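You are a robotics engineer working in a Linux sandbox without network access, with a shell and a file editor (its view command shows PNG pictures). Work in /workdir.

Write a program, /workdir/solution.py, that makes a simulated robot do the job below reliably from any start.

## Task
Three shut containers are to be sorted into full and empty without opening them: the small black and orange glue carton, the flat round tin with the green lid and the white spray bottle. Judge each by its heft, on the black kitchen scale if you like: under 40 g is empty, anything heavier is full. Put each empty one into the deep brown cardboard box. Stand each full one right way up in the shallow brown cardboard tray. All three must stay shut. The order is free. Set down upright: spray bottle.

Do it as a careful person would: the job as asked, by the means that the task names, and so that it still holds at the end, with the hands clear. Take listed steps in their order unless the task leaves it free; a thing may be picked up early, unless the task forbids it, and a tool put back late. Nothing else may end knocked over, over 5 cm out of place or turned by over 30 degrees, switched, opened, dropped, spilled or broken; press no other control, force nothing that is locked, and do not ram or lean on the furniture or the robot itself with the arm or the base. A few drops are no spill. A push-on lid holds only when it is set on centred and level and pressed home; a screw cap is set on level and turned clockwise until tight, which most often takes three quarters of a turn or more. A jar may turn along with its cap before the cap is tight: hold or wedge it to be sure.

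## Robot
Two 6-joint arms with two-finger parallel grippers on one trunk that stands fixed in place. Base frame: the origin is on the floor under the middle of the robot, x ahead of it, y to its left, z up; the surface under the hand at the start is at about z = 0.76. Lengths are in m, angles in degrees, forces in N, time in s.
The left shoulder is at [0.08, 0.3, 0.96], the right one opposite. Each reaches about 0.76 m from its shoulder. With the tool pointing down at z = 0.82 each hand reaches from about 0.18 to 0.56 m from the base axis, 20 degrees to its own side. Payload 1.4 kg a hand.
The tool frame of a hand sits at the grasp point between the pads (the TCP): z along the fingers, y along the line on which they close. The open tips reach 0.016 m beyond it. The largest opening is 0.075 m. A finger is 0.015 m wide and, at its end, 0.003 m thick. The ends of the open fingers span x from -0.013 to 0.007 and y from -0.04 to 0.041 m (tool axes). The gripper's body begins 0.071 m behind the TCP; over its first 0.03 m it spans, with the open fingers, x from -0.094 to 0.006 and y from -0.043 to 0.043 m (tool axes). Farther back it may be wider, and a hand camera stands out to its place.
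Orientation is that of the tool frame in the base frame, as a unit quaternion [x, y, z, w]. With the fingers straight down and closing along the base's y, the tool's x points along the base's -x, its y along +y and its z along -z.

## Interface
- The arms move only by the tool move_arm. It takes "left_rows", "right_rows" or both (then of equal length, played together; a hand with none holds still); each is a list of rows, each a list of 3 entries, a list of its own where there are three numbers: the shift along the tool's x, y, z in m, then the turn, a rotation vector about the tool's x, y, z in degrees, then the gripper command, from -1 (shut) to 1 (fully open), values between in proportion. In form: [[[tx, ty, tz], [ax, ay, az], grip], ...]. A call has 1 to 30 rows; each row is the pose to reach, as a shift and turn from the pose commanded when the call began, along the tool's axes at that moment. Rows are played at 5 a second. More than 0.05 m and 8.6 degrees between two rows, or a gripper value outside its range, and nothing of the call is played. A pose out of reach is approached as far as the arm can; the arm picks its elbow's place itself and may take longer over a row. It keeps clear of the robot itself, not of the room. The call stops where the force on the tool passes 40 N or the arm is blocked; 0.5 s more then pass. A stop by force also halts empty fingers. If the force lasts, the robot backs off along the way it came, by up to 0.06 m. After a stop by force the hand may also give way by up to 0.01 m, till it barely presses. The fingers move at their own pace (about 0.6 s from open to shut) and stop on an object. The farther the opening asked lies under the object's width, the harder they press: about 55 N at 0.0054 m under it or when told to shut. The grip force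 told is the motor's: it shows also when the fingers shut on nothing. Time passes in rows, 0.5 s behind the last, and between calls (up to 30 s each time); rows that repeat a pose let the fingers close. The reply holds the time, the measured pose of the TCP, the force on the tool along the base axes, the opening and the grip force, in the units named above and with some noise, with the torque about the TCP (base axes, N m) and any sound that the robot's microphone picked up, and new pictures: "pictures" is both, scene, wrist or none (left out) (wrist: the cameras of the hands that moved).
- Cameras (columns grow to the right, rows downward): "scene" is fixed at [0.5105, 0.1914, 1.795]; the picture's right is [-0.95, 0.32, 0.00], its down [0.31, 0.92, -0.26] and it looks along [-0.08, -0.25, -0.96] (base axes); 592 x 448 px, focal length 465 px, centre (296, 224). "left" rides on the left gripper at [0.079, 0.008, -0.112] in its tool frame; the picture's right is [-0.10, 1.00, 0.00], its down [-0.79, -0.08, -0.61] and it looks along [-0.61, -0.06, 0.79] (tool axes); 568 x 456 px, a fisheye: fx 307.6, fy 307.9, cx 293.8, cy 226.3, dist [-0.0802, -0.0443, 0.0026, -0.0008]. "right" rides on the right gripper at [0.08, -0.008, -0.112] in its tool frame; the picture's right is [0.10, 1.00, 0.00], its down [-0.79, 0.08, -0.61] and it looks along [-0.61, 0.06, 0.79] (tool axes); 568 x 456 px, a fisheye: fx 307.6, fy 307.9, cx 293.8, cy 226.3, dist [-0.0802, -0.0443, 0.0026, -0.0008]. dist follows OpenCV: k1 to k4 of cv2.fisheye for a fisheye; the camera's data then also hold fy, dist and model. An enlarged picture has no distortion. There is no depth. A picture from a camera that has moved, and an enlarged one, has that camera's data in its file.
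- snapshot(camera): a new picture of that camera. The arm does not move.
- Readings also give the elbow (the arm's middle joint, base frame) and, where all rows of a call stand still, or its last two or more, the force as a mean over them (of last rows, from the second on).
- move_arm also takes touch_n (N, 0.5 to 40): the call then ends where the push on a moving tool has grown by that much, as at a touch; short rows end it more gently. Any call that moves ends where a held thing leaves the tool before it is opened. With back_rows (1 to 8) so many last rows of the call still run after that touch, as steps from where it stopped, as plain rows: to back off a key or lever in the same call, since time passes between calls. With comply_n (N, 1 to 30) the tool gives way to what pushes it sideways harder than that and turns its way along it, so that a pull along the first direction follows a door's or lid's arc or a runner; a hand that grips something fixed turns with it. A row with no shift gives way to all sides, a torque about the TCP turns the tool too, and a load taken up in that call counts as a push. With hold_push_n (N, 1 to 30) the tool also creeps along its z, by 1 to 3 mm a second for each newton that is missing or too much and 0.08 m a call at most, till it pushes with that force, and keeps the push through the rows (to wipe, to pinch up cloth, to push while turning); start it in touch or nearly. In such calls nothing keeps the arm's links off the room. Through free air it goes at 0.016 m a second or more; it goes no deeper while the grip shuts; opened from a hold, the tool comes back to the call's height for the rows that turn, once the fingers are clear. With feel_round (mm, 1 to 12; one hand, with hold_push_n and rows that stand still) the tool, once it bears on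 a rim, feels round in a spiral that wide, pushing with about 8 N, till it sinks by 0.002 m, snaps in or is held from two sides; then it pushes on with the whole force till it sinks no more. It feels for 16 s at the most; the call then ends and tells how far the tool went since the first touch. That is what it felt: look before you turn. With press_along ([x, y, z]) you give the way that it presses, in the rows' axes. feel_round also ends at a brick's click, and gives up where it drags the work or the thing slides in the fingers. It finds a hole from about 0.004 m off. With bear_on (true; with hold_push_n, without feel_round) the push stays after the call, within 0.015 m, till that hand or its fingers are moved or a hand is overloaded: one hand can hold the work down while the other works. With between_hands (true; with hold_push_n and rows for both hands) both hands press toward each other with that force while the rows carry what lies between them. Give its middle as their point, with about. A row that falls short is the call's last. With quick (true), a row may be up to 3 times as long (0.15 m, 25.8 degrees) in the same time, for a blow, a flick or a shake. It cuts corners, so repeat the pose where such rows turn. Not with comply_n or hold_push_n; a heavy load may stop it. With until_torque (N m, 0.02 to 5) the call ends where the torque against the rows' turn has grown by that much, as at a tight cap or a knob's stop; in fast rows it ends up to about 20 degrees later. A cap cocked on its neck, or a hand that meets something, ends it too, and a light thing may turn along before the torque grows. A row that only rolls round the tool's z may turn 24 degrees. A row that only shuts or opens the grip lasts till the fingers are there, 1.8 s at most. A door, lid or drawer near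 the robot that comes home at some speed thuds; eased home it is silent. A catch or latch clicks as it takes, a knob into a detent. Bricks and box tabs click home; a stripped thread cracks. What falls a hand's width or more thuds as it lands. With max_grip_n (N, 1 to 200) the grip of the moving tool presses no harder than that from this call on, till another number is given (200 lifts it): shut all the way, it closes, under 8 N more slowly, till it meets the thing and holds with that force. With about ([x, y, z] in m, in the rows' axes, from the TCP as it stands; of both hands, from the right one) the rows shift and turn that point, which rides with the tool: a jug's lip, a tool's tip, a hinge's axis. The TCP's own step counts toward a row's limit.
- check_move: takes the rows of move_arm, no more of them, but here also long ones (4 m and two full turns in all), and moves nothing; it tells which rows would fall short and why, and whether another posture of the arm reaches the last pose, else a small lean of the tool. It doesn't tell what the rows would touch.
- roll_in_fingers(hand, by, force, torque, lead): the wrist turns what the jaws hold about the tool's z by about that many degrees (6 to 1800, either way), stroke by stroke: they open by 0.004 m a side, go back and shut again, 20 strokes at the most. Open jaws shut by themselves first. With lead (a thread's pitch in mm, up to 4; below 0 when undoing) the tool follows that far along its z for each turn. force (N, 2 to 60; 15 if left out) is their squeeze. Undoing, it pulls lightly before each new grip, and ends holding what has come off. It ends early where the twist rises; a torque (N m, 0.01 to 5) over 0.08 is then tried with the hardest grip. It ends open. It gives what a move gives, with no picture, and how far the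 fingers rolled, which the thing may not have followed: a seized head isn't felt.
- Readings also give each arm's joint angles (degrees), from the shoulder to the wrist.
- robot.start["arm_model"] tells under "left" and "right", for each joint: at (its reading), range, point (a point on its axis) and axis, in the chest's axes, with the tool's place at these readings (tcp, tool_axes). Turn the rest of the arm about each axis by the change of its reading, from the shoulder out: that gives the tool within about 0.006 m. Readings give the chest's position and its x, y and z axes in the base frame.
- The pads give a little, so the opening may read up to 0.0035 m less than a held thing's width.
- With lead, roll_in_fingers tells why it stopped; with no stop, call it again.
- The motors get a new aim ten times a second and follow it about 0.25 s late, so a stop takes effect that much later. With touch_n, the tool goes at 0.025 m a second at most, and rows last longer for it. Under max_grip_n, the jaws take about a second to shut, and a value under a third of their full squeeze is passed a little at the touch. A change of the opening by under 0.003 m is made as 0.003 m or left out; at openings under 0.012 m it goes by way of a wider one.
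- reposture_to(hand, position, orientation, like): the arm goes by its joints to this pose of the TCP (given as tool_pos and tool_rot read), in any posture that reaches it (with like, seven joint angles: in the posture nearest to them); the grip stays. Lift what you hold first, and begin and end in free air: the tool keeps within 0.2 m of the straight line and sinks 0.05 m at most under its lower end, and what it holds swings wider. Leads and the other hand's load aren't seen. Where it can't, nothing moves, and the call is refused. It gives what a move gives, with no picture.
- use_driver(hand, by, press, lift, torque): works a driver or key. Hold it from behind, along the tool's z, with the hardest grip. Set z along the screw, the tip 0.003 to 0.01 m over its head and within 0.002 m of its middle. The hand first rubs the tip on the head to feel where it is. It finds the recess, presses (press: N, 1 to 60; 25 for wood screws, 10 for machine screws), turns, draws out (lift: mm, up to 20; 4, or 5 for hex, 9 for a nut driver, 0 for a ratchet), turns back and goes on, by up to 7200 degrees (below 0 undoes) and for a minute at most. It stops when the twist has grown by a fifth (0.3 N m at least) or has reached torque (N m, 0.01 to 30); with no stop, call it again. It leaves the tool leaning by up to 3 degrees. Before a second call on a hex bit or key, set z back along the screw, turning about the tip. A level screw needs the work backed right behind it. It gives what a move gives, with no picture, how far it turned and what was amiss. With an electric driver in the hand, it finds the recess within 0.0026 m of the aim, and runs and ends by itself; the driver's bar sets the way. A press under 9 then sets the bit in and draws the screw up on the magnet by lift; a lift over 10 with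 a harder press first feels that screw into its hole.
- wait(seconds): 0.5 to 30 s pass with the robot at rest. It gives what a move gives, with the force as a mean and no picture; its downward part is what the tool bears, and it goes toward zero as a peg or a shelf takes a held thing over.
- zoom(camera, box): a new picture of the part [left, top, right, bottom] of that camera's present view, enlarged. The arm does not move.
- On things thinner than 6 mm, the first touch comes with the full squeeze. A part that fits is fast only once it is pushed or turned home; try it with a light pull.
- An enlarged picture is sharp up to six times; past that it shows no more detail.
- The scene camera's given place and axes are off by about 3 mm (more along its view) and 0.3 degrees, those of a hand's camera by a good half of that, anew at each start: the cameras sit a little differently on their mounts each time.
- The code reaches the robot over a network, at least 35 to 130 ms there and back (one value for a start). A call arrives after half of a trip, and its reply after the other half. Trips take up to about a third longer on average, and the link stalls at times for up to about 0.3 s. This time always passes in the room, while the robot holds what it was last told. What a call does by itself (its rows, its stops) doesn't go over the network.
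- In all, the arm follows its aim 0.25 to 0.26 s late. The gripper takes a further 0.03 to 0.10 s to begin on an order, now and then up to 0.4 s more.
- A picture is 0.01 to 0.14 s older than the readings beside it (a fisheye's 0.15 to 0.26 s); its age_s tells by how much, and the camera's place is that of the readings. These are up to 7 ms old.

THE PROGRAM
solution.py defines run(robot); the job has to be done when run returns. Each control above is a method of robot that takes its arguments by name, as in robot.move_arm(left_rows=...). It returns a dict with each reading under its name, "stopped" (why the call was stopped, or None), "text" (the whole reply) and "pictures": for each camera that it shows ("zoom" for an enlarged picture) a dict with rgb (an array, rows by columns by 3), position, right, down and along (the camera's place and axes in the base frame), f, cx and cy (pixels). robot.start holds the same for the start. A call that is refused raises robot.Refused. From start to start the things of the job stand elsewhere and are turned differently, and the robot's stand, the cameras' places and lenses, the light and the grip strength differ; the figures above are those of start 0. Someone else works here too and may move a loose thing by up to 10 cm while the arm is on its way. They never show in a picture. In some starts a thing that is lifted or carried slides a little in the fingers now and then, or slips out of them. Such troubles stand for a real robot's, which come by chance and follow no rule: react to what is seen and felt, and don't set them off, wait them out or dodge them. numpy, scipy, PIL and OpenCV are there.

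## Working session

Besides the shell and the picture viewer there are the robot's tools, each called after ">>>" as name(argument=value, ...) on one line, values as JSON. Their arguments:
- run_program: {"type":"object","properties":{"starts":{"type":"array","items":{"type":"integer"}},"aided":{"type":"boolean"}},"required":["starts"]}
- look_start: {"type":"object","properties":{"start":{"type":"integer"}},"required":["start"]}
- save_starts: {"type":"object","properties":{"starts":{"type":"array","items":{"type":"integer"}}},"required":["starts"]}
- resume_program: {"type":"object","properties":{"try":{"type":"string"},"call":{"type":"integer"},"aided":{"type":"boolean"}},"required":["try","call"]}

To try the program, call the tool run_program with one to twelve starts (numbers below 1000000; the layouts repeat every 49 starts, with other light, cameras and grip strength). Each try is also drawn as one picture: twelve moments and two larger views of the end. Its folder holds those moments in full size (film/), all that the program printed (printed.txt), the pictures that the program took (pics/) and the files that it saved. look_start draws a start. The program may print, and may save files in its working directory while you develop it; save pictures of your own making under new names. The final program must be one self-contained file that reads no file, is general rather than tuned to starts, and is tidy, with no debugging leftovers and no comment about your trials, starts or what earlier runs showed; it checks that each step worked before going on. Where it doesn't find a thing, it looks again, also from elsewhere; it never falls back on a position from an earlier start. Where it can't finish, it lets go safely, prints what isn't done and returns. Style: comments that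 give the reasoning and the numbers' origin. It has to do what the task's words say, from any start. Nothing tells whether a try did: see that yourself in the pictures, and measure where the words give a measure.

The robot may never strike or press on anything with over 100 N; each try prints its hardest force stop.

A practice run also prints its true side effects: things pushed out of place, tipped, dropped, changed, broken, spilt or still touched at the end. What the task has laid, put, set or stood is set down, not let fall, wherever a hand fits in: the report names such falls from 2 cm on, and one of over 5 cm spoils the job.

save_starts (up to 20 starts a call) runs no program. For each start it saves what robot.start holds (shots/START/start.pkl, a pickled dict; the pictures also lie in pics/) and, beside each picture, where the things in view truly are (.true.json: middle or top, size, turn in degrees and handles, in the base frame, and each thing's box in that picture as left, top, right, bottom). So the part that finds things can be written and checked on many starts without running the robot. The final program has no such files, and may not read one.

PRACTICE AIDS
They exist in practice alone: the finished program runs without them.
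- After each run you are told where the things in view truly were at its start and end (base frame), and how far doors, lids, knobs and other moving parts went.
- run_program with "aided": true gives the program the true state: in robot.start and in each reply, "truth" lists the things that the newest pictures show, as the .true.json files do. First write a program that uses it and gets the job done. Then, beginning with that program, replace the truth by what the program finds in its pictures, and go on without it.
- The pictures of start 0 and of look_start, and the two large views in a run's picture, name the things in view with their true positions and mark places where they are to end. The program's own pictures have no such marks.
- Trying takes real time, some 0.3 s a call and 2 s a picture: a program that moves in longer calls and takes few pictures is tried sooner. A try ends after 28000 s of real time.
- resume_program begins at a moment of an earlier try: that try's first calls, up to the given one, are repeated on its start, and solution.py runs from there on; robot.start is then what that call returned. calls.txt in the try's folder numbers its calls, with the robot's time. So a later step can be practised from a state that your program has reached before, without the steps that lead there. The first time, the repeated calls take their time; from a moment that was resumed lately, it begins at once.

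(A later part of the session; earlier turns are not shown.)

```bash
cd /workdir; cat src/40_plan.py
```

```text
# ---------------------------------------------------------------------------------------------
# Planning
# ---------------------------------------------------------------------------------------------

FIXTURES = ("box", "tray", "scale")
CONTAINERS = ("carton", "tin", "bottle")
# The carton is light card and gets little; the full bottle hangs on friction alone and gets all.
GRIP_FORCE = {"carton": 8, "tin": 22, "bottle": 70}
CLUTTER_HEIGHT = 0.08              # other things on the table (card holders, cups) are lower
TRUNK = [Thing(name, [0, 0, 0], 0, Shape([Part(block(*size))])) for name, size in
         (("chest", (-0.08, 0.15, -0.385, 0.385, 0.8, 0.9)), ("mast", (-0.03, 0.09, -0.05, 0.05, 0.9, 1.8)))]


def carried_along(pose, before, after):
    """A pose that keeps its place relative to a thing whose known place has changed."""
    return np.r_[after.world(before.local(pose[:3])), pose[3] + wrap(after.yaw - before.yaw), pose[4]]


class Grasp:
    """A way to take a thing: the pose, the way there, the openings, and how the thing then hangs."""

    def __init__(self, thing, spot, tips, heading, tilt, width, gap, cost, square=True, deeper=0.0):
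        """The fingertips reach down to `tips` over the thing's foot, either side of `spot` in it.

        `square`: the pads close on flat sides, which turns the thing into line with them.
        """
        axes = pose_axes(np.array([0, 0, 0, heading, tilt]))
        pad = axes @ [-0.003, 0, 0.009] - deeper * turn(2, heading)[:, 0]
        lowest = (finger_outline(0)[0][:4] @ axes[2]).min()
        tcp = thing.world([*spot, tips]) - [pad[0], pad[1], lowest]
        self.pose = np.r_[tcp, heading, tilt]
        # Flat things are taken from straight above, a tall one along the fingers but never from below.
        self.back = np.r_[np.maximum(-0.075 * axes[:, 2], [-1, -1, 0]) if tips > 0.1 else 0.06 * UP, 0, 0]
        self.width, self.gap, self.cost, self.square = width, gap, cost, square
        self.release = min(gap, width + (0.035 if tips > 0.1 else 0.012))
        yaw = thing.yaw - heading
        aligned = np.pi * round(yaw / np.pi) if square else yaw
        offset = turn(2, -heading) @ (thing.world([*spot, 0]) - tcp) - turn(2, aligned) @ [*spot, 0]
        self.held = Thing(thing.name, offset, aligned, thing.shape)
        self.taken, self.route = thing, None

    def follow(self, thing):
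        """Shift the grasp to the thing as it has been seen anew."""
        self.back[:3] = turn(2, thing.yaw - self.taken.yaw) @ self.back[:3]
        self.pose, self.taken = carried_along(self.pose, self.taken, thing), thing

    def closed_at(self, pose):
        """The fingers centre the thing between them, but the rest of a miss stays in the hold."""
        miss = (pose - self.pose)[:3] @ turn(2, self.pose[3])
        self.held, self.pose = self.held.moved(-miss * [1, 0, 1]), pose

    def backed_off(self, pose):
        """Where the opened hand goes from this pose to get clear of the thing."""
        return pose + np.r_[turn(2, pose[3] - self.pose[3]) @ self.back[:3], 0, 0]

    def thing_at(self, pose):
        return Thing(self.held.name, pose[:3] + turn(2, pose[3]) @ self.held.place,
                     pose[3] + self.held.yaw, self.held.shape)

    def pose_for(self, places, headings):
        """The poses that put the held thing at these places."""
        return np.c_[places - turn(2, headings) @ self.held.place, headings,
                     np.full(len(headings), self.pose[4])]

    def held_points(self):
        """Points all over the held thing, in the tool frame."""
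        return self.held.world(self.held.shape.skin) @ turn(1, np.pi - self.pose[4])


def grasps_for(thing, side):
    """Ways to take a thing, with a cost that prefers a forgiving grasp and an easy posture."""
    bearing = np.arctan2(*(thing.place - arm_base(side))[1::-1])
    around = bearing + rad(np.arange(-100, 101, 10))
    if thing.name == "carton":
        # High up and across its width: that leaves the hand's wide part above the deep box's rim.
        for flip, tilt, gap in itertools.product((0, np.pi), range(-30, 51, 10), (WIDE_OPEN, 0.052)):
            yield Grasp(thing, (-0.002, 0), 0.009, thing.yaw + flip, rad(tilt), 0.034, gap,
                        abs(tilt) / 50 + (gap < WIDE_OPEN))
    elif thing.name == "tin":
        # The lid is wider than the body, so the pads must come down over its skirt.
        for heading, tilt in itertools.product(around, (10, 18, 25, 31, 38, 45)):
            yield Grasp(thing, (0, 0), 0.003, heading, rad(tilt), 0.066, WIDE_OPEN,
                        abs(heading - bearing) + abs(tilt - 25) / 50, square=False)
    else:
        # By the head's flat sides, over the neck and well behind the trigger: it then hangs plumb.
        for flip, skew, tilt, deeper in itertools.product((0, np.pi), (0, -10, 10, -20, 20, -28, 28),
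                                                          (35, 48, 60, 75, 88), (0.008, 0)):
            yield Grasp(thing, (0, 0), 0.234, thing.yaw + flip + rad(skew), rad(tilt), 0.024, WIDE_OPEN,
                        abs(skew) / 12 + abs(tilt - 60) / 50 + 0.3 * (not deeper), deeper=deeper)
        # Where the arm can't line up with the head, the round collar can be taken from the side.
        # Pointing a little upwards keeps the fingers' sloping backs under the head's tail.
        for heading, tilt, gap in itertools.product(around, (100, 110), (0.075, 0.06, 0.05)):
            yield Grasp(thing, (0, 0), 0.191, heading, rad(tilt), 0.0324, gap, 4 - 10 * gap, square=False)


def strain(joints):
    """A cost for postures near the joints' limits, where corrections would run out of room."""
    spare = np.minimum(joints - JOINT_LOW, JOINT_HIGH - joints).min(axis=(-1, -2))
    return np.maximum(0, 1 - spare / rad(20)) ** 2 * 3


class Planner:
    """Collision-free moves among the known things."""

    def __init__(self, things):
        self.things = things
        self.footprints, self.resting = [], []
        # The margins, lowered when nothing else is possible. The bottle tips at under a newton,
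        # so it gets a berth on top of them.
        self.care, self.berth = 1.0, 0.01
        self.random = np.random.default_rng(0)

    def chart(self):
        """Only the ground between the job's things is known to be table, and free of clutter."""
        for thing in self.things.values():
            self.footprints += list(thing.world(thing.shape.corners)[:, :2])
            # A box may overhang the table's edge, but its middle can't.
            self.resting += list(thing.place[:2] + ring(0.025, 0.025, 0, count=8)[:, :2])
        free, table = ConvexHull(self.footprints + [(0, 0.7), (0, -0.7)]), ConvexHull(self.resting)
        self.footprints, self.resting = list(free.points[free.vertices]), list(table.points[table.vertices])
        self.free, self.table = free.equations, table.equations

    def under(self, place):
        """The fixture that a thing at this place stands in or on, or None."""
        for name in FIXTURES:
            fixture = self.things.get(name)
            if fixture and np.all(abs(fixture.local(place)[:2]) < fixture.shape.corners.max(axis=0)[:2]):
                return fixture
        return None

    def level(self, place):
        fixture = self.under(place)
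        return TABLE + (fixture.shape.parts[0].corners[:, 2].max() if fixture else 0)

    def clearance(self, arm, joints, gap, grasp=None, ground=None, ignore=None):
        """For each row of joints, how far the arm and what it holds keep from everything.

        `ground` is the place at which the hand works: there the fingertips and the held thing
        may come down to the surface.
        """
        balls = hand_balls(gap)
        low = balls[:, 2] > 0
        slack = np.full(len(balls), 0.07)       # the things are sure to have a hand's room about them
        if grasp:
            held = grasp.held_points()
            balls = np.vstack([balls, np.c_[held, np.zeros(len(held))]])
            low, slack = np.r_[low, np.ones(len(held), bool)], np.r_[slack, np.full(len(held), 0.025)]
            ignore = grasp.held.name
        shape = joints.shape[:-1]
        joints = joints.reshape(-1, 6)
        result = np.full(len(joints), -1.0)
        valid = ~np.isnan(joints).any(axis=1)
        tcp, axes, links = arm.truly(joints[valid])
        forearm = links[:, 1:2] + (links[:, 2:3] - links[:, 1:2]) * np.linspace(0.4, 1, 5)[:, None]
        points = np.concatenate([tcp[:, None] + balls[:, :3] @ np.swapaxes(axes, 1, 2),
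                                 forearm, links[:, 3:]], axis=1)
        radius = np.r_[balls[:, 3], np.full(7, 0.045)]
        low, slack = np.r_[low, np.zeros(7, bool)], np.r_[slack, np.full(7, 0.07)]
        support = None if ground is None else self.under(ground)
        room = points[..., 2] - (TABLE if ground is None else self.level(ground) - 0.1 * low)
        room = np.minimum(room, np.maximum(points[..., 2] - TABLE - CLUTTER_HEIGHT,
                                           inside_by(self.free, points) + slack))
        for thing in [*TRUNK, *self.things.values()]:
            if thing.name != ignore:
                berth = self.berth * (thing.name == "bottle")
                room = np.minimum(room, thing.distance(points, bare=thing is support) - berth)
        result[valid] = (room - radius).min(axis=1)
        return result.reshape(shape)

    def route(self, arm, goal):
        """A joint path for the empty hand: free ways grow from both ends until they meet."""
        ends = np.array([arm.joints, goal])
        end_room, end_tcp = self.clearance(arm, ends, arm.gap), forward(arm.side, ends)[0]

        def free_part(a, b):
            path = np.linspace(a, b, 2 + int(abs(b - a).max() / rad(2)))
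            # Near its ends the path need only be as free as the ends themselves.
            away = norm(forward(arm.side, path)[0][:, None] - end_tcp, axis=2)
            need = np.minimum(0.025 * self.care, (end_room - 0.003 + 0.15 * away).min(axis=1))
            blocked = self.clearance(arm, path, arm.gap) < need
            return (path[:int(0.7 * blocked.argmax())], False) if blocked.any() else (path, True)

        high = np.array([np.r_[q[0], PARKED[1:3], q[3:]] for q in ends])
        aims = [ends.mean(axis=0), (ends + high).mean(axis=0) / 2, high[1], high[0]]
        for k in range(150):
            towards_high = ends[k % 2] + self.random.random() * (high[k % 2] - ends[k % 2])
            aims.append(np.clip(towards_high + self.random.normal(0, 0.25, 6), JOINT_LOW, JOINT_HIGH))
        trees = [[ends[:1]], [ends[1:]]]
        for aim in aims:
            met = True
            for tree in trees:
                way = min(tree, key=lambda way: norm(way[-1] - aim))
                more, arrived = free_part(way[-1], aim)
                tree.append(np.vstack([way, more]))
                met &= arrived
            if met:
                path = np.vstack([trees[0][-1], trees[1][-1][::-1]])
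                for _ in range(12):                   # cut off detours
                    i, j = np.sort(self.random.choice(len(path), 2, replace=False))
                    cut, arrived = free_part(path[i], path[j])
                    path = np.vstack([path[:i], cut, path[j + 1:]]) if arrived else path
                return path
        return None

    def vantage(self, arm, target, distance, headings=(0, 20, -20, 45, -45), margin=0.03):
        """A path to where the hand's camera sees the target from that far, beyond the fingertips."""
        bearing = np.arctan2(*(target - arm_base(arm.side))[1::-1])
        for heading, tilt in itertools.product(headings, (5, 15, 25, 35, 45)):
            pose = np.r_[0, 0, 0, bearing + rad(heading), rad(tilt)]
            # The camera sits at (0.08, 0, -0.112); 18 degrees off the tool's axis it sees best.
            seen = [0.08, 0, -0.112] + distance * np.array([-np.sin(rad(18)), 0, np.cos(rad(18))])
            pose[:3] = target - pose_axes(pose) @ seen
            joints = arm.joints_for(pose)
            if self.clearance(arm, joints, arm.gap) > margin:
                path = self.route(arm, joints)
                if path is not None:
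                    return path
        return None

    def takes(self, arm, thing):
        """The grasps that this arm can make, best first."""
        grasps, result = list(grasps_for(thing, arm.side)), []
        ways = arm.joints_for(np.array([[g.pose + share * g.back for share in np.linspace(0, 1, 5)]
                                        + [raised(g.pose, 0.03)] for g in grasps]))
        for grasp, joints in zip(grasps, ways):
            if np.isnan(joints).any():
                continue
            room = self.clearance(arm, joints, grasp.gap, ground=thing.place, ignore=thing.name).min()
            # The thing itself: with open fingers on the way in, and with nearly shut ones.
            checks = [(grasp.gap, share) for share in np.linspace(0, 0.6, 6)]
            checks += [] if grasp.square else [(grasp.width + 0.006, 0)]
            fits = min((thing.distance((grasp.pose + share * grasp.back)[:3]
                                       + hand_balls(gap)[:, :3] @ pose_axes(grasp.pose).T)
                        - hand_balls(gap)[:, 3]).min() for gap, share in checks)
            if room > 0.007 * self.care and fits > 0.002:
                grasp.cost += 100 * max(0, 0.02 - room) + 200 * max(0, 0.004 - fits) + strain(joints)
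                result.append(grasp)
        return sorted(result, key=lambda grasp: grasp.cost)

    def spots(self, arm, grasp, goal):
        """Poses that set the held thing down at the goal, and how much each is disliked."""
        if goal == "table":
            places = np.array([(x, y, TABLE) for x in np.arange(0.25, 0.7, 0.03)
                               for y in np.arange(-0.3, 0.31, 0.03)])
            places = places[(inside_by(self.table, places) > 0.01) & [not self.under(p) for p in places]]
            costs = 8 * norm(places[:, :2] - [0.42, 0], axis=1)       # both arms reach there with ease
            headings = rad(np.arange(0, 360, 20))
        else:
            fixture = self.things[goal]
            xs, ys = {"scale": ((0, 0.015, 0.03), (-0.02, 0, 0.02)), "box": ((-0.03, 0, 0.03), (0,)),
                      "tray": (np.arange(-0.07, 0.071, 0.01), (-0.028, 0, 0.028))}[goal]
            local = np.array([(x, y, 0) for x in xs for y in ys])
            places = fixture.world(local)
            places[:, 2] = self.level(fixture.place)
            costs = 10 * abs(local[:, 1]) + 5 * abs(local[:, 0])
            if goal == "tray":      # at one end, to leave room; a tall thing at the far one
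                costs -= 25 * abs(local[:, 0])
                costs -= 60 * (grasp.held.shape.height - 0.05) * (norm(places[:, :2], axis=1) - norm(fixture.place[:2]))
            headings = fixture.yaw - grasp.held.yaw + rad(np.arange(0, 360, 15))
        count = len(places)
        places, costs = np.repeat(places, len(headings), axis=0), np.repeat(costs, len(headings))
        poses = grasp.pose_for(places, np.tile(headings, count))
        if goal == "scale":         # wholly on the platform, clear of the display
            corners = grasp.held.world(grasp.held.shape.corners)
            corners = fixture.local(poses[:, None, :3] + corners @ np.swapaxes(turn(2, poses[:, 3]), 1, 2))
            on = np.all((corners[..., :2] > [-0.06, -0.08]) & (corners[..., :2] < [0.105, 0.08]), axis=(1, 2))
            poses, costs = poses[on], costs[on]
        return poses, costs

    def carry(self, arm, grasp, start, end):
        """The lowest way from one pose to another: up, across over the table, and down."""
        foot = -grasp.held.place[2]
        margin = 0.018 * self.care
        across = unit((end - start)[1::-1] * [-1, 1])
        # What slips should land on the table, whose edge faces the robot.
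        edge = min(start[0], end[0], np.min(self.resting, axis=0)[0]) - 0.005 - 0.2 * (1 - self.care)
        for height in TABLE + foot + np.array([0.056, 0.08, 0.112, 0.14, 0.18]):
            up, over = (np.r_[pose[:2], height, pose[3:]] for pose in (start, end))
            if np.isnan(arm.joints_for(np.vstack([arm.way_to(start, up), arm.way_to(over, end)]))).any():
                continue
            # Beside a wall the ends may be tight, but they must be free above what is below them.
            ends = self.clearance(arm, arm.joints_for(np.array([up, over, raised(up, -0.012), raised(over, -0.012)])),
                                  grasp.width, grasp)
            if ends[:2].min() < margin / 3 or ends.min() < 0:
                continue
            for aside in (0, 0.04, -0.04, 0.08, -0.08, 0.13, -0.13, 0.19, -0.19):
                way = arm.way_to(up, over)
                way[:, :2] += np.outer(np.sin(np.linspace(0, np.pi, len(way))), aside * across)
                joints = arm.joints_for(way)
                if np.isnan(joints).any() or abs(np.diff(joints, axis=0)).max() > 0.35 or way[:, 0].min() < edge:
                    continue
                need = np.minimum(*(ends[k] - 0.002 + 0.2 * norm((way - way[-k])[:, :2], axis=1) for k in (0, 1)))
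                need = np.minimum(margin, need)
                if all(np.all(self.clearance(arm, joints[rows], grasp.width, grasp) >= need[rows])
                       for rows in (np.s_[2::5], np.s_[:])):      # a coarse pass first saves time
                    return way
        return None

    def delivery(self, arm, grasp, start, goal, then=None):
        """Where and by which way to set the held thing down: (cost, pose, way across), or None.

        `then` can turn a spot down by the thing as it would stand there.
        """
        poses, costs = self.spots(arm, grasp, goal)
        joints = arm.joints_for(np.stack([raised(poses, dz) for dz in (0, 0.02, 0.045)] + [poses + grasp.back], axis=1))
        costs = costs + strain(joints) + 0.3 * abs(joints[:, 0, 5] - arm.joints_for(start, 1)[5])
        able = np.argsort(costs)[:min(400, np.isfinite(costs).sum())]       # NaN is sorted last
        if not len(able):
            return None
        poses, joints, costs = poses[able], joints[able], costs[able]
        ground = grasp.thing_at(poses[0]).place
        room = np.minimum(self.clearance(arm, joints[:, :3], grasp.release, grasp, ground).min(axis=1),
                          self.clearance(arm, joints[:, 3], grasp.release, None, ground, grasp.held.name))
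        wanted = 0.035 if goal == "table" else 0.02
        costs += 200 * np.maximum(0, wanted - room)
        order = [k for k in np.argsort(costs) if room[k] > 0.005 * self.care]
        for k in order[:2] + order[2:60:6]:
            way = self.carry(arm, grasp, start, poses[k])
            if way is not None and (then is None or then(grasp.thing_at(poses[k]))):
                return costs[k] + 10 * (way[0, 2] - poses[k, 2]), poses[k], way
        return None

    def transfer(self, arm, thing, goal, then=None, choices=3):
        """The best grasp by which this arm can bring a thing to the goal: (cost, grasp), or None."""
        plans, tried = [], set()
        for grasp in self.takes(arm, thing):
            # Grasps that hold the thing alike can be delivered alike.
            kind = (grasp.pose[4], grasp.width, round(np.cos(grasp.held.yaw), 1) * (thing.shape.period > 0))
            if kind not in tried:
                tried.add(kind)
                delivery = self.delivery(arm, grasp, grasp.pose, goal, then)
                grasp.route = delivery and self.route(arm, arm.joints_for(grasp.pose + grasp.back))
                if grasp.route is not None:
                    plans.append((grasp.cost + delivery[0], grasp))
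                if len(plans) == choices:
                    break
        return min(plans, key=lambda plan: plan[0], default=None)

    def onward(self, arm, goal):
        """A test of whether that arm could take a thing on to the goal from where it is set down."""
        answers = {}

        def test(thing):
            key = (*thing.place.round(2), round(thing.yaw, 1) * (thing.shape.period > 0))
            if key not in answers and sum(not a for a in answers.values()) < 6:    # else it's hopeless
                answers[key] = self.transfer(arm, thing, goal, choices=1) is not None
            return answers.get(key, False)
        return test

    def plan(self, arms, thing, goal):
        """(arm, grasp, goal, then) of the next move: to the goal, or to within the other arm's reach."""
        direct = [(plan, arm) for arm in arms if (plan := self.transfer(arm, thing, goal))]
        if direct:
            (_, grasp), arm = min(direct, key=lambda option: option[0][0])
            return arm, grasp, goal, None
        finisher = min(arms, key=lambda arm: norm(self.things[goal].place - arm_base(arm.side)))
        for arm in sorted(arms, key=lambda arm: arm is finisher):
            plan = self.transfer(arm, thing, "table", self.onward(finisher, goal), choices=1)
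            if plan:
                return arm, plan[1], "table", self.onward(finisher, goal)
        return None
```

```bash
cd /workdir; cat src/45_lookout.py src/50_job.py
```

```text
# ---------------------------------------------------------------------------------------------
# Keeping track of the things
# ---------------------------------------------------------------------------------------------

WITHIN_REACH = (0.25, 0.88, -0.7, 0.6)      # x and y limits of the table that the arms can work on


class Lookout:
    """Keeps the known things, and what is known of the arms' errors, true to the pictures."""

    def __init__(self, robot, arms, planner):
        self.robot, self.arms, self.planner, self.things = robot, arms, planner, planner.things
        self.last_seen = {}

    def held(self):
        """Bring the places of held things up to date, and return their names."""
        carried = [arm.grasp.thing_at(arm.pose()) for arm in self.arms if arm.grasp]
        self.things.update((thing.name, thing) for thing in carried)
        return [thing.name for thing in carried]

    def lose(self, name):
        if name in self.things:
            self.last_seen[name] = self.things.pop(name)

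    def view(self, camera, box=None):
        """A new picture, or an enlarged part of one, with the robot blocked out."""
        if box:
            view = View(self.robot.zoom(camera=camera, box=box)["pictures"]["zoom"])
        else:
            view = View(self.robot.snapshot(camera=camera)["pictures"][camera])
        for arm in self.arms:
            if camera == arm.name:      # its place is reckoned from the readings and shares their errors
                tcp, axes, _ = arm.truly(arm.joints)
                view.shift(np.r_[rotation_vector(axes @ arm.axes.T), tcp - arm.tcp], arm.tcp)
            if camera in (arm.name, "scene"):
                for body in arm.bodies(whole=camera == "scene"):
                    view.block_out(body)
        return view

    def close_up(self, camera, view, points):
        pixels, size = view.project(points), np.array(view.rgb.shape[1::-1])
        middle = (pixels.min(axis=0) + pixels.max(axis=0)) / 2
        half = np.minimum(np.maximum(np.ptp(pixels, axis=0) / 2 + 10, 40), size / 2)
        middle = np.clip(middle, half, size - half)
        return self.view(camera, np.r_[middle - half, middle + half].astype(int).tolist())

    def taken(self, thing, unsure):
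        """Whether a known thing of the same kind stands there already."""
        return any(other.overlaps(thing) for name, other in self.things.items()
                   if name not in unsure and name != thing.name and (name in FIXTURES) == (thing.name in FIXTURES))

    def sightings(self, camera, view, name, unsure):
        """Places where the view shows this thing, as (how well, thing), each checked close up."""
        others, shape, found = list(self.things.values()), SHAPES[name], []
        for score, thing in candidates(view, name, shape, TABLE, WITHIN_REACH, 4):
            if name in CONTAINERS:      # on the scale or in a box it is a little nearer the camera
                sight = thing.place + shape.plan[0, 0, 2] * UP - view.eye
                thing = thing.moved(sight / sight[2] * (self.planner.level(thing.place) - TABLE))
            if name == "scale":
                thing = right_way_round(view, thing, others)
            thing = fit(view, [thing], [0.01], others, (3, 2, 2))[0][0]
            borne, share = support(view, thing, others)
            again = any(norm(thing.place - other.place) < 0.01 for _, other in found)
            if (score > 0.45 and borne > 0.5 and share > 0.25 and tints_fit(view, thing, others)
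                    and not again and not self.taken(thing, unsure)):
                if camera == "scene":
                    close = self.close_up(camera, view, thing.world(shape.corners))
                    thing = fit(close, [thing], [0.005], others, (12, 8, 5, 3))[0][0]
                    borne = (borne + support(close, thing, others)[0]) / 2
                if borne > 0.6:
                    found.append((borne + score, thing))
        return found

    def search(self, camera, view, names):
        """Look for these things, and put them on the list where they are found."""
        unsure = set(names)
        # Box and tray look alike from above, so they compete for the same sightings.
        for rivals in (("box", "tray"), ("scale",), ("bottle",), ("carton",), ("tin",)):
            found = [pair for name in rivals if name in names for pair in self.sightings(camera, view, name, unsure)]
            for _, thing in sorted(found, key=lambda pair: -pair[0]):
                if thing.name in unsure and not self.taken(thing, unsure):
                    self.things[thing.name] = thing
                    unsure.remove(thing.name)
        if len(self.things) > 0:
            self.planner.chart()

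    def survey(self):
        """Check all things with the scene camera, and search for those that aren't where they were."""
        view, held = self.view("scene"), self.held()
        others = list(self.things.values())
        doubted = [name for name in SHAPES if name not in self.things]
        for thing in others:
            # Hand and scene camera may disagree by a few millimetres without anything having moved.
            seen = fit(view, [thing], [0.004], others, (3, 2, 2))[0][0]
            borne, share = support(view, seen, others)
            if thing.name not in held and share > 0.25:
                if borne < 0.75 or norm(seen.place - thing.place) > 0.004:
                    doubted.append(thing.name)
                if borne < 0.4 and share > 0.4:
                    self.lose(thing.name)
        self.search("scene", view, doubted)

    def look(self, arm, target=None):
        """Correct the arm's readings, and the target's place, by a picture of the hand's camera."""
        effect, before = arm.expect()
        view, pivot, held = self.view(arm.name), arm.truly(arm.joints)[0], self.held()
        others = list(self.things.values())
        things = [thing for thing in others
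                  if thing.name not in held and visible_edges(view, thing, others)[1] > 0.1]

        def attempt(things, pan, reaches):
            trial, spin = copy.copy(view), view.axes[:, :2] @ pan
            change = np.r_[spin, np.cross(view.eye - pivot, spin)]       # a turn about the lens
            trial.shift(change, pivot)
            leeways = [0.008 if thing.name == target else 0.002 for thing in things]
            fitted, change, after = fit(trial, things, leeways, others, reaches, (pivot + change[3:], before, change))
            supports = [support(trial, thing, others) for thing in fitted]
            score = sum((borne - 0.3) * share * (1 + (thing.name == target))
                        for thing, (borne, share) in zip(fitted, supports))
            return score, pan, trial, fitted, supports, change, after

        # A fit only finds edges within about 2 degrees, so it starts from a grid of camera turns
        # as wide as the doubt about the camera's aim and the target's place.
        distance = norm(self.things[target].place - view.eye) if target else 0.3
        doubt = np.sqrt(np.trace(before[:3, :3]) / 3 + (np.trace(before[3:, 3:]) / 3 + 0.004 ** 2) / distance ** 2)
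        grid = rad(2.5) * np.array(list(itertools.product(range(-4, 5), repeat=2)))
        best = max((attempt(things, pan, (10, 6, 3)) for pan in grid[norm(grid, axis=1) < 2.5 * doubt]),
                   key=lambda result: result[0])
        things = [thing for thing, (borne, _) in zip(things, best[4]) if borne > 0.4]
        score, _, view, fitted, supports, change, after = attempt(things, best[1], (10, 6, 4, 3, 2))
        believable = score > 0.1 and change @ np.linalg.solve(before, change) < 40
        if believable:
            arm.learn(effect, before, change, after)
        seen = [thing for thing, (borne, _) in zip(fitted, supports) if thing.name == target and borne > 0.5]
        if target and not (believable and seen):
            self.lose(target)
            raise Trouble(f"the {target} isn't where it was")
        self.things.update((thing.name, thing) for thing in seen)
        return view

    def read_scale(self, arm):
        """Grams on the display if two enlarged pictures agree on them, else None."""
        view, scale = self.look(arm, "scale"), self.things["scale"]
        frame = scale.world(oblong(DISPLAY_X - 0.02, DISPLAY_X + 0.02, -0.04, 0.04, 0.018))
        readings = []
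        for _ in range(2):
            close = self.close_up(arm.name, view, frame)
            readings.append(read_display(close, fit(close, [scale], [0.003], [], (16, 10, 6, 4))[0][0]))
        return readings[0] if readings[0] == readings[1] else None


# ---------------------------------------------------------------------------------------------
# The job
# ---------------------------------------------------------------------------------------------

# Metres a row (at 5 rows a second). The soft arm swings wide of a fast path by centimetres.
FAST, CARRYING, SLOW = 0.04, 0.02, 0.008
SURELY_HEAVY = 2.5                 # N: well over both 40 g and what the joints' friction can feign
PAYLOAD = 13.7                     # N, from the robot's description
MOST_STEPS = 30
# (care, berth) in the order in which they are tried; see Planner.
MARGINS = ((1, 0.01), (0.5, 0.01), (0.5, 0), (0.2, 0))


class Job:
    def __init__(self, robot):
        self.robot, self.ready = robot, False
        self.arms = [Arm(robot, name) for name in SIDES]
        self.things = {}
        self.planner = Planner(self.things)
        self.lookout = Lookout(robot, self.arms, self.planner)
        self.goals = {}                # "box" or "tray" for each container that has been judged
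        # Only the bottle is large enough to be felt, so only it is first taken towards the tray.
        self.too_light_to_feel = {"carton", "tin"}

    # -- What is to be done ---------------------------------------------------------------------

    def stands_in(self, name):
        fixture = name in self.things and self.planner.under(self.things[name].place)
        return fixture.name if fixture else None

    def undone(self):
        return [name for name in CONTAINERS if name not in self.goals or self.stands_in(name) != self.goals[name]]

    def next_goal(self, name):
        return self.goals.get(name, "scale" if name in self.too_light_to_feel else "tray")

    def nearest_arm(self, place):
        return min(self.arms, key=lambda arm: norm(place - arm_base(arm.side)))

    # -- Moving the empty hand ------------------------------------------------------------------

    def travel(self, arm, path):
        """Follow a route, the slower the nearer it comes to anything."""
        room = self.planner.clearance(arm, path, arm.gap)
        arm.follow(path, np.clip(0.5 * minimum_filter1d(room, 9), 0.012, FAST))

    def let_go(self, arm):
        """Open the fingers and back off."""
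        if arm.grasp:
            grasp, arm.grasp = arm.grasp, None
            arm.open(grasp.release)
            arm.way_out = grasp.backed_off(arm.pose())
        if arm.way_out is not None:
            way_out, arm.way_out = arm.way_out, None
            arm.go(way_out, SLOW)

    def withdraw(self, arm):
        """Park out of the scene camera's way."""
        self.let_go(arm)
        if norm(arm.joints - PARKED) > rad(5):
            self.planner.care, self.planner.berth = MARGINS[0]
            path = self.planner.route(arm, PARKED)
            if path is None:
                arm.go(raised(arm.pose(), 0.03), SLOW)
                raise Trouble(f"the {arm.name} arm finds no way out")
            self.travel(arm, path)
            arm.grip = 1.0
            arm.anchor(PARKED)
        if arm.gap < WIDE_OPEN - 0.002:
            arm.open(WIDE_OPEN)

    def visit(self, arm, place, distance, headings=(0, 20, -20, 45, -45)):
        """Bring the hand's camera to where it sees this place; False if there is no way."""
        self.planner.care, self.planner.berth = MARGINS[0]
        path = self.planner.vantage(arm, np.array(place), distance, headings)
        if path is not None:
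            self.travel(arm, path)
        return path is not None

    def get_ready(self):
        """Clear the scene camera's view, find the things, and let each arm learn its errors."""
        for arm in self.arms:
            # Up first, since the hands may start just over a box and nothing has been seen yet.
            arm.anchor(arm.joints)
            if arm.tcp[2] < TABLE + 0.2:
                arm.go(arm.pose() + [-0.03, 0, 0.07, 0, 0], CARRYING)
            arm.follow(np.linspace(arm.joints, PARKED, 20), FAST)
            arm.anchor(PARKED)
        self.lookout.survey()
        for arm in self.arms:
            # Far first, where much is in view; then nearer and turned, to tell the errors apart.
            for place, distance, headings in (((0.48, 0.15 * arm.side), 0.36, (0, 20, -20)),
                                              ((0.48, 0.3 * arm.side), 0.3, (30, 45, -30, 0)),
                                              ((0.52, 0.05 * arm.side), 0.3, (-30, -45, 30, 0))):
                if self.visit(arm, (*place, TABLE), distance, headings):
                    self.lookout.look(arm)
            self.withdraw(arm)
        self.ready = True

    def look_around(self):
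        """Search with the hands' cameras for what the scene camera doesn't show."""
        for name in SHAPES:
            likely = [thing.place for thing in (self.lookout.last_seen.get(name), self.things.get("box")) if thing]
            everywhere = [np.array([x, y, TABLE]) for x in (0.5, 0.65) for y in (-0.5, -0.25, 0, 0.25, 0.45)]
            for place in likely + everywhere:
                arm = self.nearest_arm(place)
                if name not in self.things:
                    self.withdraw(next(other for other in self.arms if other is not arm))
                    if self.visit(arm, place, 0.34):
                        view = self.lookout.look(arm)
                        self.lookout.search(arm.name, view, [name for name in SHAPES if name not in self.things])
        for arm in self.arms:
            self.withdraw(arm)

    def read_scale(self):
        """Read the display, from other sides too if glare or a shadow spoils it."""
        display = self.things["scale"].world([DISPLAY_X + 0.02, 0, 0.018])
        arm = self.nearest_arm(display)
        for distance, headings in ((0.25, (0, 15, -15)), (0.23, (35, 50, 25)), (0.23, (-35, -50, -25)), (0.32, (0, 20))):
            if self.visit(arm, display, distance, headings):
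                grams = self.lookout.read_scale(arm)
                if grams is not None:
                    return grams
        raise Trouble("the scale's display can't be read")

    def weigh(self, name):
        grams = self.read_scale()
        if self.stands_in(name) != "scale" or grams <= 0:
            self.lookout.lose(name)
            raise Trouble(f"the {name} doesn't bear on the scale")
        self.goals[name] = "box" if grams < EMPTY_BELOW else "tray"
        print(f"The {name} weighs {grams} g.")

    # -- Taking and setting down ----------------------------------------------------------------

    def take(self, arm, grasp):
        name, planned = grasp.taken.name, grasp.taken
        self.travel(arm, grasp.route)
        if grasp.gap < WIDE_OPEN:
            arm.open(grasp.gap)
        # Look from the end of the route and once more half way in, just short of the thing.
        for share in (0.5, 0):
            self.lookout.look(arm, name)
            grasp.follow(self.things[name])
            if norm(grasp.taken.place - planned.place) > 0.02:
                raise Trouble(f"the {name} has been moved")
            arm.way_out = grasp.pose + grasp.back
            arm.go(grasp.pose + (share + 0.5) * grasp.back, SLOW, within=0.003, tries=2 - 2 * bool(share))
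            miss = arm.go(grasp.pose + share * grasp.back, SLOW, within=0.003, tries=2 - bool(share))
        if norm(miss) > 0.008:
            raise Trouble(f"the hand can't get round the {name}")
        arm.shut(GRIP_FORCE[name])
        # The pads give by up to 3.5 mm, and a thing that sits askew keeps them a little wider.
        if abs(arm.gap - grasp.width) > 0.007:
            arm.open(grasp.gap)
            raise Trouble(f"the fingers haven't closed on the {name}")
        grasp.closed_at(arm.pose())
        arm.grasp, arm.way_out = grasp, None

    def lift(self, arm):
        """Take up the weight by degrees, so that the arm neither sags nor drags the thing, and heft it."""
        start, name = arm.grasp.pose, arm.grasp.held.name
        miss = arm.go(raised(start, 0.012), SLOW)
        while miss[2] < -0.007:
            if arm.load > PAYLOAD:
                arm.relax()
                self.let_go(arm)
                raise Trouble(f"the {name} doesn't come up")
            arm.bear(arm.load + 1)
            arm.creep(arm.joints_for(raised(start, 0.008)))
            miss = arm.pose()[:3] - raised(start, 0.012)[:3]
        weight = arm.heft()
        arm.bear(weight if weight > SURELY_HEAVY else 0.0)
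        if weight <= SURELY_HEAVY:
            self.too_light_to_feel.add(name)
        elif name not in self.goals:
            self.goals[name] = "tray"
            print(f"The {name} weighs about {weight / 0.00981:.0f} g.")

    def plan_delivery(self, arm, goals):
        """(goal, pose, way) for the first of these (goal, test of the spot) that can be reached."""
        here, grasp = arm.pose(), arm.grasp
        for goal, then in [*goals, ("table", None)]:
            for self.planner.care, self.planner.berth in MARGINS:
                if goal == "table" or goal in self.things:
                    delivery = self.planner.delivery(arm, grasp, here, goal, then)
                    if delivery:
                        return goal, *delivery[1:]
        # With no other place for it, it goes back the way it came.
        return "table", grasp.pose, arm.way_to(here, np.r_[grasp.pose[:2], here[2], grasp.pose[3:]])

    def bring(self, arm, goals):
        """Carry the held thing to over its place, making sure that this is still as it was."""
        name = arm.grasp.held.name
        for _ in range(4):
            goal, pose, way = self.plan_delivery(arm, goals)
            arm.follow(arm.joints_for(np.vstack([arm.way_to(arm.pose(), way[0])[1:], way[1:]])), CARRYING)
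            before = dict(self.things)
            self.lookout.survey()
            if goal in self.things and name != "bottle":      # the bottle fills the hand camera's view
                self.lookout.look(arm, goal)
            moved = [other for other, thing in before.items() if other != name and (
                other not in self.things or norm(self.things[other].place - thing.place) > 0.008)]
            if not moved:
                return carried_along(pose, before[goal], self.things[goal]) if goal != "table" else pose
        raise Trouble("the things keep moving")

    def lower(self, arm, pose):
        """Let the held thing down until it stands, and return by how much that is too high."""
        if not arm.load:
            # Aim a little under the surface: the soft arm then rests the thing on it with about 1 N.
            return arm.go(raised(pose, -0.005), 0.005)[2] - 0.005
        # A heavy thing is felt to stand once 1.5 N of its weight have left the hand.
        weight, top = arm.heft(), arm.pose()[2] - pose[2]
        for height in np.arange(top - 0.005, -0.045, -0.005):
            arm.creep(arm.joints_for(raised(pose, height)), learning=0)
            if arm.heft() < weight - 1.5:
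                break
        return arm.pose()[2] - pose[2]

    def set_down(self, arm, pose):
        grasp, name = arm.grasp, arm.grasp.held.name
        arm.go(np.r_[pose[:2], arm.pose()[2], pose[3:]], SLOW, within=0.003, tries=2)
        arm.go(raised(pose, 0.02 if arm.load else 0.012), SLOW, within=0.004, tries=1)
        if self.lower(arm, pose) > 0.018:
            arm.go(raised(pose, 0.06), SLOW)
            raise Trouble(f"the {name} has met something on its way down")
        arm.relax()
        thing = grasp.thing_at(arm.pose())
        self.things[name] = thing.moved((self.planner.level(thing.place) - thing.place[2]) * UP)
        self.let_go(arm)
        self.lookout.look(arm, name)

    def move_next(self):
        """Move one container on: what lies on the scale first, the bottle that could tip last."""
        on_scale = [name for name in CONTAINERS if self.stands_in(name) == "scale"]
        names = sorted(self.undone(), key=lambda name: name not in on_scale)
        for (self.planner.care, self.planner.berth), name in itertools.product(MARGINS, names):
            goal = self.next_goal(name)
            if name in self.things and goal in self.things and not (goal == "scale" and on_scale):
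                plan = self.planner.plan(self.arms, self.things[name], goal)
                if plan:
                    arm, grasp, first_goal, then = plan
                    self.take(arm, grasp)
                    self.lift(arm)
                    goals = [(first_goal, then)] if self.next_goal(name) == goal else [(self.next_goal(name), None)]
                    self.set_down(arm, self.bring(arm, goals))
                    return True
        return False

    def step(self):
        """One step from a fresh look. False when nothing more is to be done, or can be."""
        if not self.ready:
            self.get_ready()
        for arm in self.arms:
            if arm.holds():
                self.set_down(arm, self.bring(arm, [(self.next_goal(arm.grasp.held.name), None)]))
        for name in CONTAINERS:
            if name not in self.goals and self.stands_in(name) == "scale":
                self.weigh(name)
        for arm in self.arms:
            self.withdraw(arm)
        self.lookout.survey()
        if len(self.things) < len(SHAPES):
            self.look_around()
        return self.move_next()

    def give_up(self, arm):
        """Put back what the hand still holds, and get it clear."""
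        if arm.holds():
            self.set_down(arm, self.bring(arm, []))
        self.withdraw(arm)

    def attempt(self, action, *arguments):
        """What the action returns, or True (there is more to do) if it runs into trouble."""
        try:
            return action(*arguments)
        except (Trouble, self.robot.Refused) as trouble:
            print(f"Trying again: {trouble}.")
            return True

    def work(self):
        for _ in range(MOST_STEPS):
            if not self.attempt(self.step):
                break
        for arm in self.arms:
            for _ in range(3):
                if not self.attempt(self.give_up, arm):
                    break
        undone = self.undone()
        print(f"Not done: the {', the '.join(undone)}." if undone else "All three are sorted.")


def run(robot):
    Job(robot).work()
```

```bash
cd /workdir; cat dev/debug.py dev/ed.py dev/sum.py dev/p1.py dev/data.py
```

```text
# ===== development wrapper =====
import time as _time, pickle as _pickle, traceback as _tb
np.set_printoptions(precision=1, suppress=True, linewidth=220)
_LOG = open('log.txt', 'w'); _S = {'t': 0, 'n': 0, 'truth': {}, 'pic': 0, 'cpu': _time.process_time()}
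_print = print
def log(*a): _print(f"[{_S['n']:3d} {_S['t']:5.1f} c{_time.process_time()-_S['cpu']:3.0f}]", *a, file=_LOG, flush=True)
def print(*a): log('PRINT', *a)
_NAMES = {'box': 'packing box', 'tray': 'box lid', 'scale': 'kitchen scale', 'bottle': 'spray bottle', 'carton': 'glue box', 'tin': 'tin lid'}
def _true(n):
    t = _S['truth'].get(_NAMES[n])
    if not t: return None
    yaw = rad(t['yaw']); p = np.array([*t['centre'][:2], t['foot_top_z'][0]])
    if n == 'carton': p = p + turn(2, yaw) @ [.007, 0, 0]
    if n == 'bottle': p = p + turn(2, yaw) @ [.003, 0, 0]
    if n == 'scale': yaw += np.pi / 2
    if n == 'tin': p[2] -= .009; yaw = 0
    return Thing(n, p, yaw)
def _desc(t):
    s = f"{t.name}{t.place*1000}@{np.degrees(wrap(t.yaw)):.0f}"; T = _true(t.name)
    if T is not None:
        per = t.shape.period or 1e9
        s += f" err{(t.place-T.place)*1000}@{np.degrees(wrap((t.yaw-T.yaw)*2*np.pi/per)*per/2/np.pi)*(per<9):.0f}"
    return s
class _Robot:
    def __init__(s, r):
        s.r = r; s.start = r.start; s.Refused = r.Refused
        for t in r.start.get('truth') or []: _S['truth'][t['name']] = t
    def __getattr__(s, k):
        f = getattr(s.r, k)
        def g(**kw):
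            rep = f(**kw); _S['n'] += 1; _S['t'] = rep.get('time_s', _S['t'])
            if k == 'snapshot':
                for t in rep.get('truth') or []: _S['truth'][t['name']] = t
            if rep.get('stopped'): log('STOPPED', rep['stopped'])
            for line in rep['text'].split('\n'):
                if 'sound' in line.lower() or 'heard' in line.lower(): log('SOUND', line)
            return rep
        return g
def _wrap(cls, name, after=None, before=None):
    f = getattr(cls, name)
    def g(*a, **k):
        if before: before(*a, **k)
        r = f(*a, **k)
        if after: after(r, *a, **k)
        return r
    setattr(cls, name, g)
def _P(p): return np.r_[p[:3] * 1000, np.degrees(wrap(p[3:]))]
def _draw(view, things, tag):
    im = cv2.resize(np.ascontiguousarray(view.rgb[..., ::-1]), None, fx=1.5, fy=1.5, interpolation=cv2.INTER_CUBIC)
    m = cv2.resize(view.usable, im.shape[1::-1]) < .5; im[m] = im[m] * 0.6 + np.array([60, 0, 0])
    for t in things:
        for u in view.project(visible_edges(view, t, things)[0][:, 0]): cv2.circle(im, (int(u[0] * 1.5), int(u[1] * 1.5)), 1, (255, 0, 255), -1)
    cv2.imwrite(f"o{_S['n']:03d}_{tag}.jpg", im)
def _after_view(v, s, camera, box=None):
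    if not box: _S['view'] = v
_wrap(Lookout, 'view', _after_view)
def _after_survey(r, s):
    v = _S['view']; O = list(s.things.values()); _draw(v, O, 'scene')
    log('survey', ' '.join('%s:%.2f/%.2f' % (t.name, *support(v, t, O)) for t in O))
    for t in O:
        if _S.get('last' + t.name) is not t: log('     ', _desc(t)); _S['last' + t.name] = t
_wrap(Lookout, 'survey', _after_survey)
_wrap(Lookout, 'sightings', lambda r, s, cam, v, n, *a: log('   sightings', cam, n, [(round(float(b), 2), (t.place[:2] * 1000).round().tolist()) for b, t in r]))
_wrap(Lookout, 'lose', None, lambda s, n: log('LOSE', n))
_look = Lookout.look
def _look2(s, arm, target=None):
    p0 = arm.pose(); t0 = s.things.get(target); O0 = list(s.things.values())
    try: v = _look(s, arm, target)
    except Trouble: _draw(_S['view'], O0, 'fail' + arm.name); raise
    O = list(s.things.values()); _draw(v, O, arm.name)
    log('look', arm.name, target, 'dpose', _P(arm.pose() - p0), 'dthing', t0 and (s.things[target].place - t0.place)[:2] * 1000,
        ' '.join('%s:%.2f/%.2f' % (t.name, *u) for t in O if (u := support(v, t, O))[1] > .1), _desc(s.things[target]) if target else '')
    return v
Lookout.look = _look2
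_wrap(Lookout, 'read_scale', lambda r, *a: log('read', r))
_wrap(Arm, 'go', lambda r, s, pose, *a, **k: log('   go', s.name, _P(pose), 'miss', _P(s.pose() - pose), 'load %.1f heft %.1f gap %.1f' % (s.load, s.heft(), s.gap * 1000)))
def _creep(r, s, q, learning=.5):
    t = s.grasp.thing_at(s.pose()); p, a, _ = forward(s.side, q)
    log('      creep', (t.place - [0, 0, TABLE]) * 1000, 'miss', (s.tcp - p) * 1000, np.degrees(s.joints - q)[1:4], 'load %.1f heft %.1f gap %.1f' % (s.load, s.heft(), s.gap * 1000))
_wrap(Arm, 'creep', _creep)
_wrap(Job, 'lower', lambda r, *a: log('LOWERED %.1f' % (r * 1000)))
_wrap(Arm, 'shut', lambda r, s, f: log('   shut gap %.1f' % (s.gap * 1000), _P(s.pose())))
_wrap(Job, 'take', None, lambda s, arm, g: log('TAKE', arm.name, g.taken.name, _P(g.pose), 'gap', g.gap, 'cost %.1f' % g.cost, 'care', s.planner.care, s.planner.berth, 'skew %.0f' % np.degrees(wrap(g.pose[3] - g.taken.yaw))))
_wrap(Job, 'plan_delivery', lambda r, s, arm, goals: log('DELIVER', r[0], _P(r[1]), 'height %.0f' % (1000 * (r[2][0, 2] - r[1][2])), 'care', s.planner.care, s.planner.berth))
_wrap(Job, 'set_down', None, lambda s, arm, pose: log('SETDOWN', _P(pose), 'at', _P(arm.pose())))
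_wrap(Job, 'look_around', None, lambda s: log('LOOKAROUND', [n for n in SHAPES if n not in s.things]))
_run = run
def run(robot):
    try: _run(_Robot(robot))
    except Exception: log(_tb.format_exc()); _print('CRASH', _tb.format_exc()[-300:])
    log('END'); _print('calls', _S['n'], 'time', _S['t'], 'cpu %.0f' % (_time.process_time() - _S['cpu']))
def sub(f,a,b,n=1):
    f='/workdir/src/'+f if '/' not in f else f
    s=open(f).read(); assert s.count(a)>=1,(f,a); open(f,'w').write(s.replace(a,b) if n==0 else s.replace(a,b,n))
def between(f,a,b,new):
    f='/workdir/src/'+f if '/' not in f else f
    s=open(f).read(); i=s.index(a); j=s.index(b,i) if b else len(s); open(f,'w').write(s[:i]+new+s[j:])
H,S,V,D,A,P,L,J='00_head.py 10_shapes.py 20_vision.py 25_display.py 30_arm.py 40_plan.py 45_lookout.py 50_job.py'.split()
import sys,glob,re,os
for d in sorted(glob.glob('/workdir/runs/*_start*')):
    if int(os.path.basename(d)[:3])>=int(sys.argv[1]) and int(os.path.basename(d)[:3])<=int(sys.argv[2] if len(sys.argv)>2 else 999) and os.path.exists(d+'/log.txt'):
        L=open(d+'/log.txt').read().split('\n'); out=[]
        for l in L:
            m=re.search(r'\] (TAKE (\w)\w+ (\w)\w+ \[.*? (\S+)\] gap (\S+) cost (\S+) care (\S+) \S+ skew (\S+)|DELIVER (\w\w)|PRINT (Trying.*|Not done.*)|LOSE (\w+)|LOOKAROUND (.*)|SOUND (.*)|Traceback)',l)
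            if not m: continue
            if m[2]: out.append(f"{m[3]}{m[2].upper()}{float(m[4]):.0f}"+(f"/sk{m[8]}" if m[3]=='b' else '')+('!' if m[7]!='1' else ''))
            elif m[9]: out.append('>'+m[9])
            else: out.append('<<'+l[1:4].strip()+' '+m[1][:70].replace('PRINT Trying again: ','')+'>>')
        print(os.path.basename(d),' '.join(out),L[-2][:17])
from v1 import *
class Fake:
    def __init__(s,i): s.start=start(i)
def things_of(i):
    TT=true_things(truth(i))
    for k in (i+49,i-49):
        if 0<=k<60: TT={**true_things(truth(k)),**TT}
    if 'tray' not in TT: TT['tray']=Thing('tray',[.48,.3,.76],1.4)
    return TT
def sim(i,verd={'carton':'box','tin':'tray','bottle':'tray'}):
    TT=things_of(i); f=Fake(i); arms=[Arm(f,n) for n in SIDES]; P=Planner(TT); P.chart()
    for a in arms: a.joints=PARKED.copy()
    todo={'carton':['scale',verd['carton']],'tin':['scale',verd['tin']],'bottle':[verd['bottle']]}; out=[]; t0=time.time()
    for step in range(12):
        left=[n for n in todo if todo[n]]
        if not left: break
        left.sort(key=lambda n:(P.under(TT[n].place) or TRUNK[0]).name!='scale')
        plan=None
        for P.berth,n,P.care in [(b,n,c) for b,c in ((.01,1),(.01,.5),(0,.5),(0,.2)) for n in left]:
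            if todo[n][0]=='scale' and any(m!=n and P.under(TT[m].place) is TT['scale'] for m in todo): continue
            plan=P.plan(arms,TT[n],todo[n][0])
            if plan: break
        if not plan: out.append('STUCK '+str(left)); break
        a,g,goal,then=plan; c,pose,way=P.delivery(a,g,g.pose,goal,then)
        r=P.route(a,a.joints_for(g.pose+g.back))
        room=P.clearance(a,a.joints_for(pose),g.release,g,g.thing_at(pose).place)
        out.append(f"{n[0]}{a.name[0].upper()}>{goal[:2]}({np.degrees(g.pose[4]):.0f} m{room*1000:.0f}{' c%.1f'%g.cost if g.cost>1.8 else ''}{' neck' if g.width==.0324 else ''}{' sk' if n=='bottle' and g.square and abs(np.sin(g.pose[3]-TT[n].yaw))>.1 else ''}{' LOW' if P.care<1 else ''}{' NOBERTH' if P.berth==0 else ''}{' NOROUTE' if r is None else ''})")
        TT[n]=g.thing_at(pose)
        if goal!='table': todo[n].pop(0)
    print(i,f'{time.time()-t0:.0f}s',' '.join(out),flush=True)
if __name__=='__main__':
    for i in eval(sys.argv[1]): sim(i)
import pickle, json, numpy as np
def start(i): return pickle.load(open(f'/workdir/shots/{i}/start.pkl','rb'))
def truth(i):
    T={}
    for c in ['left','right','scene']:
        for t in json.load(open(f'/workdir/shots/{i}/pics/000_{c}.true.json'))['things']:
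            T[t['name']]=t
    return T
```

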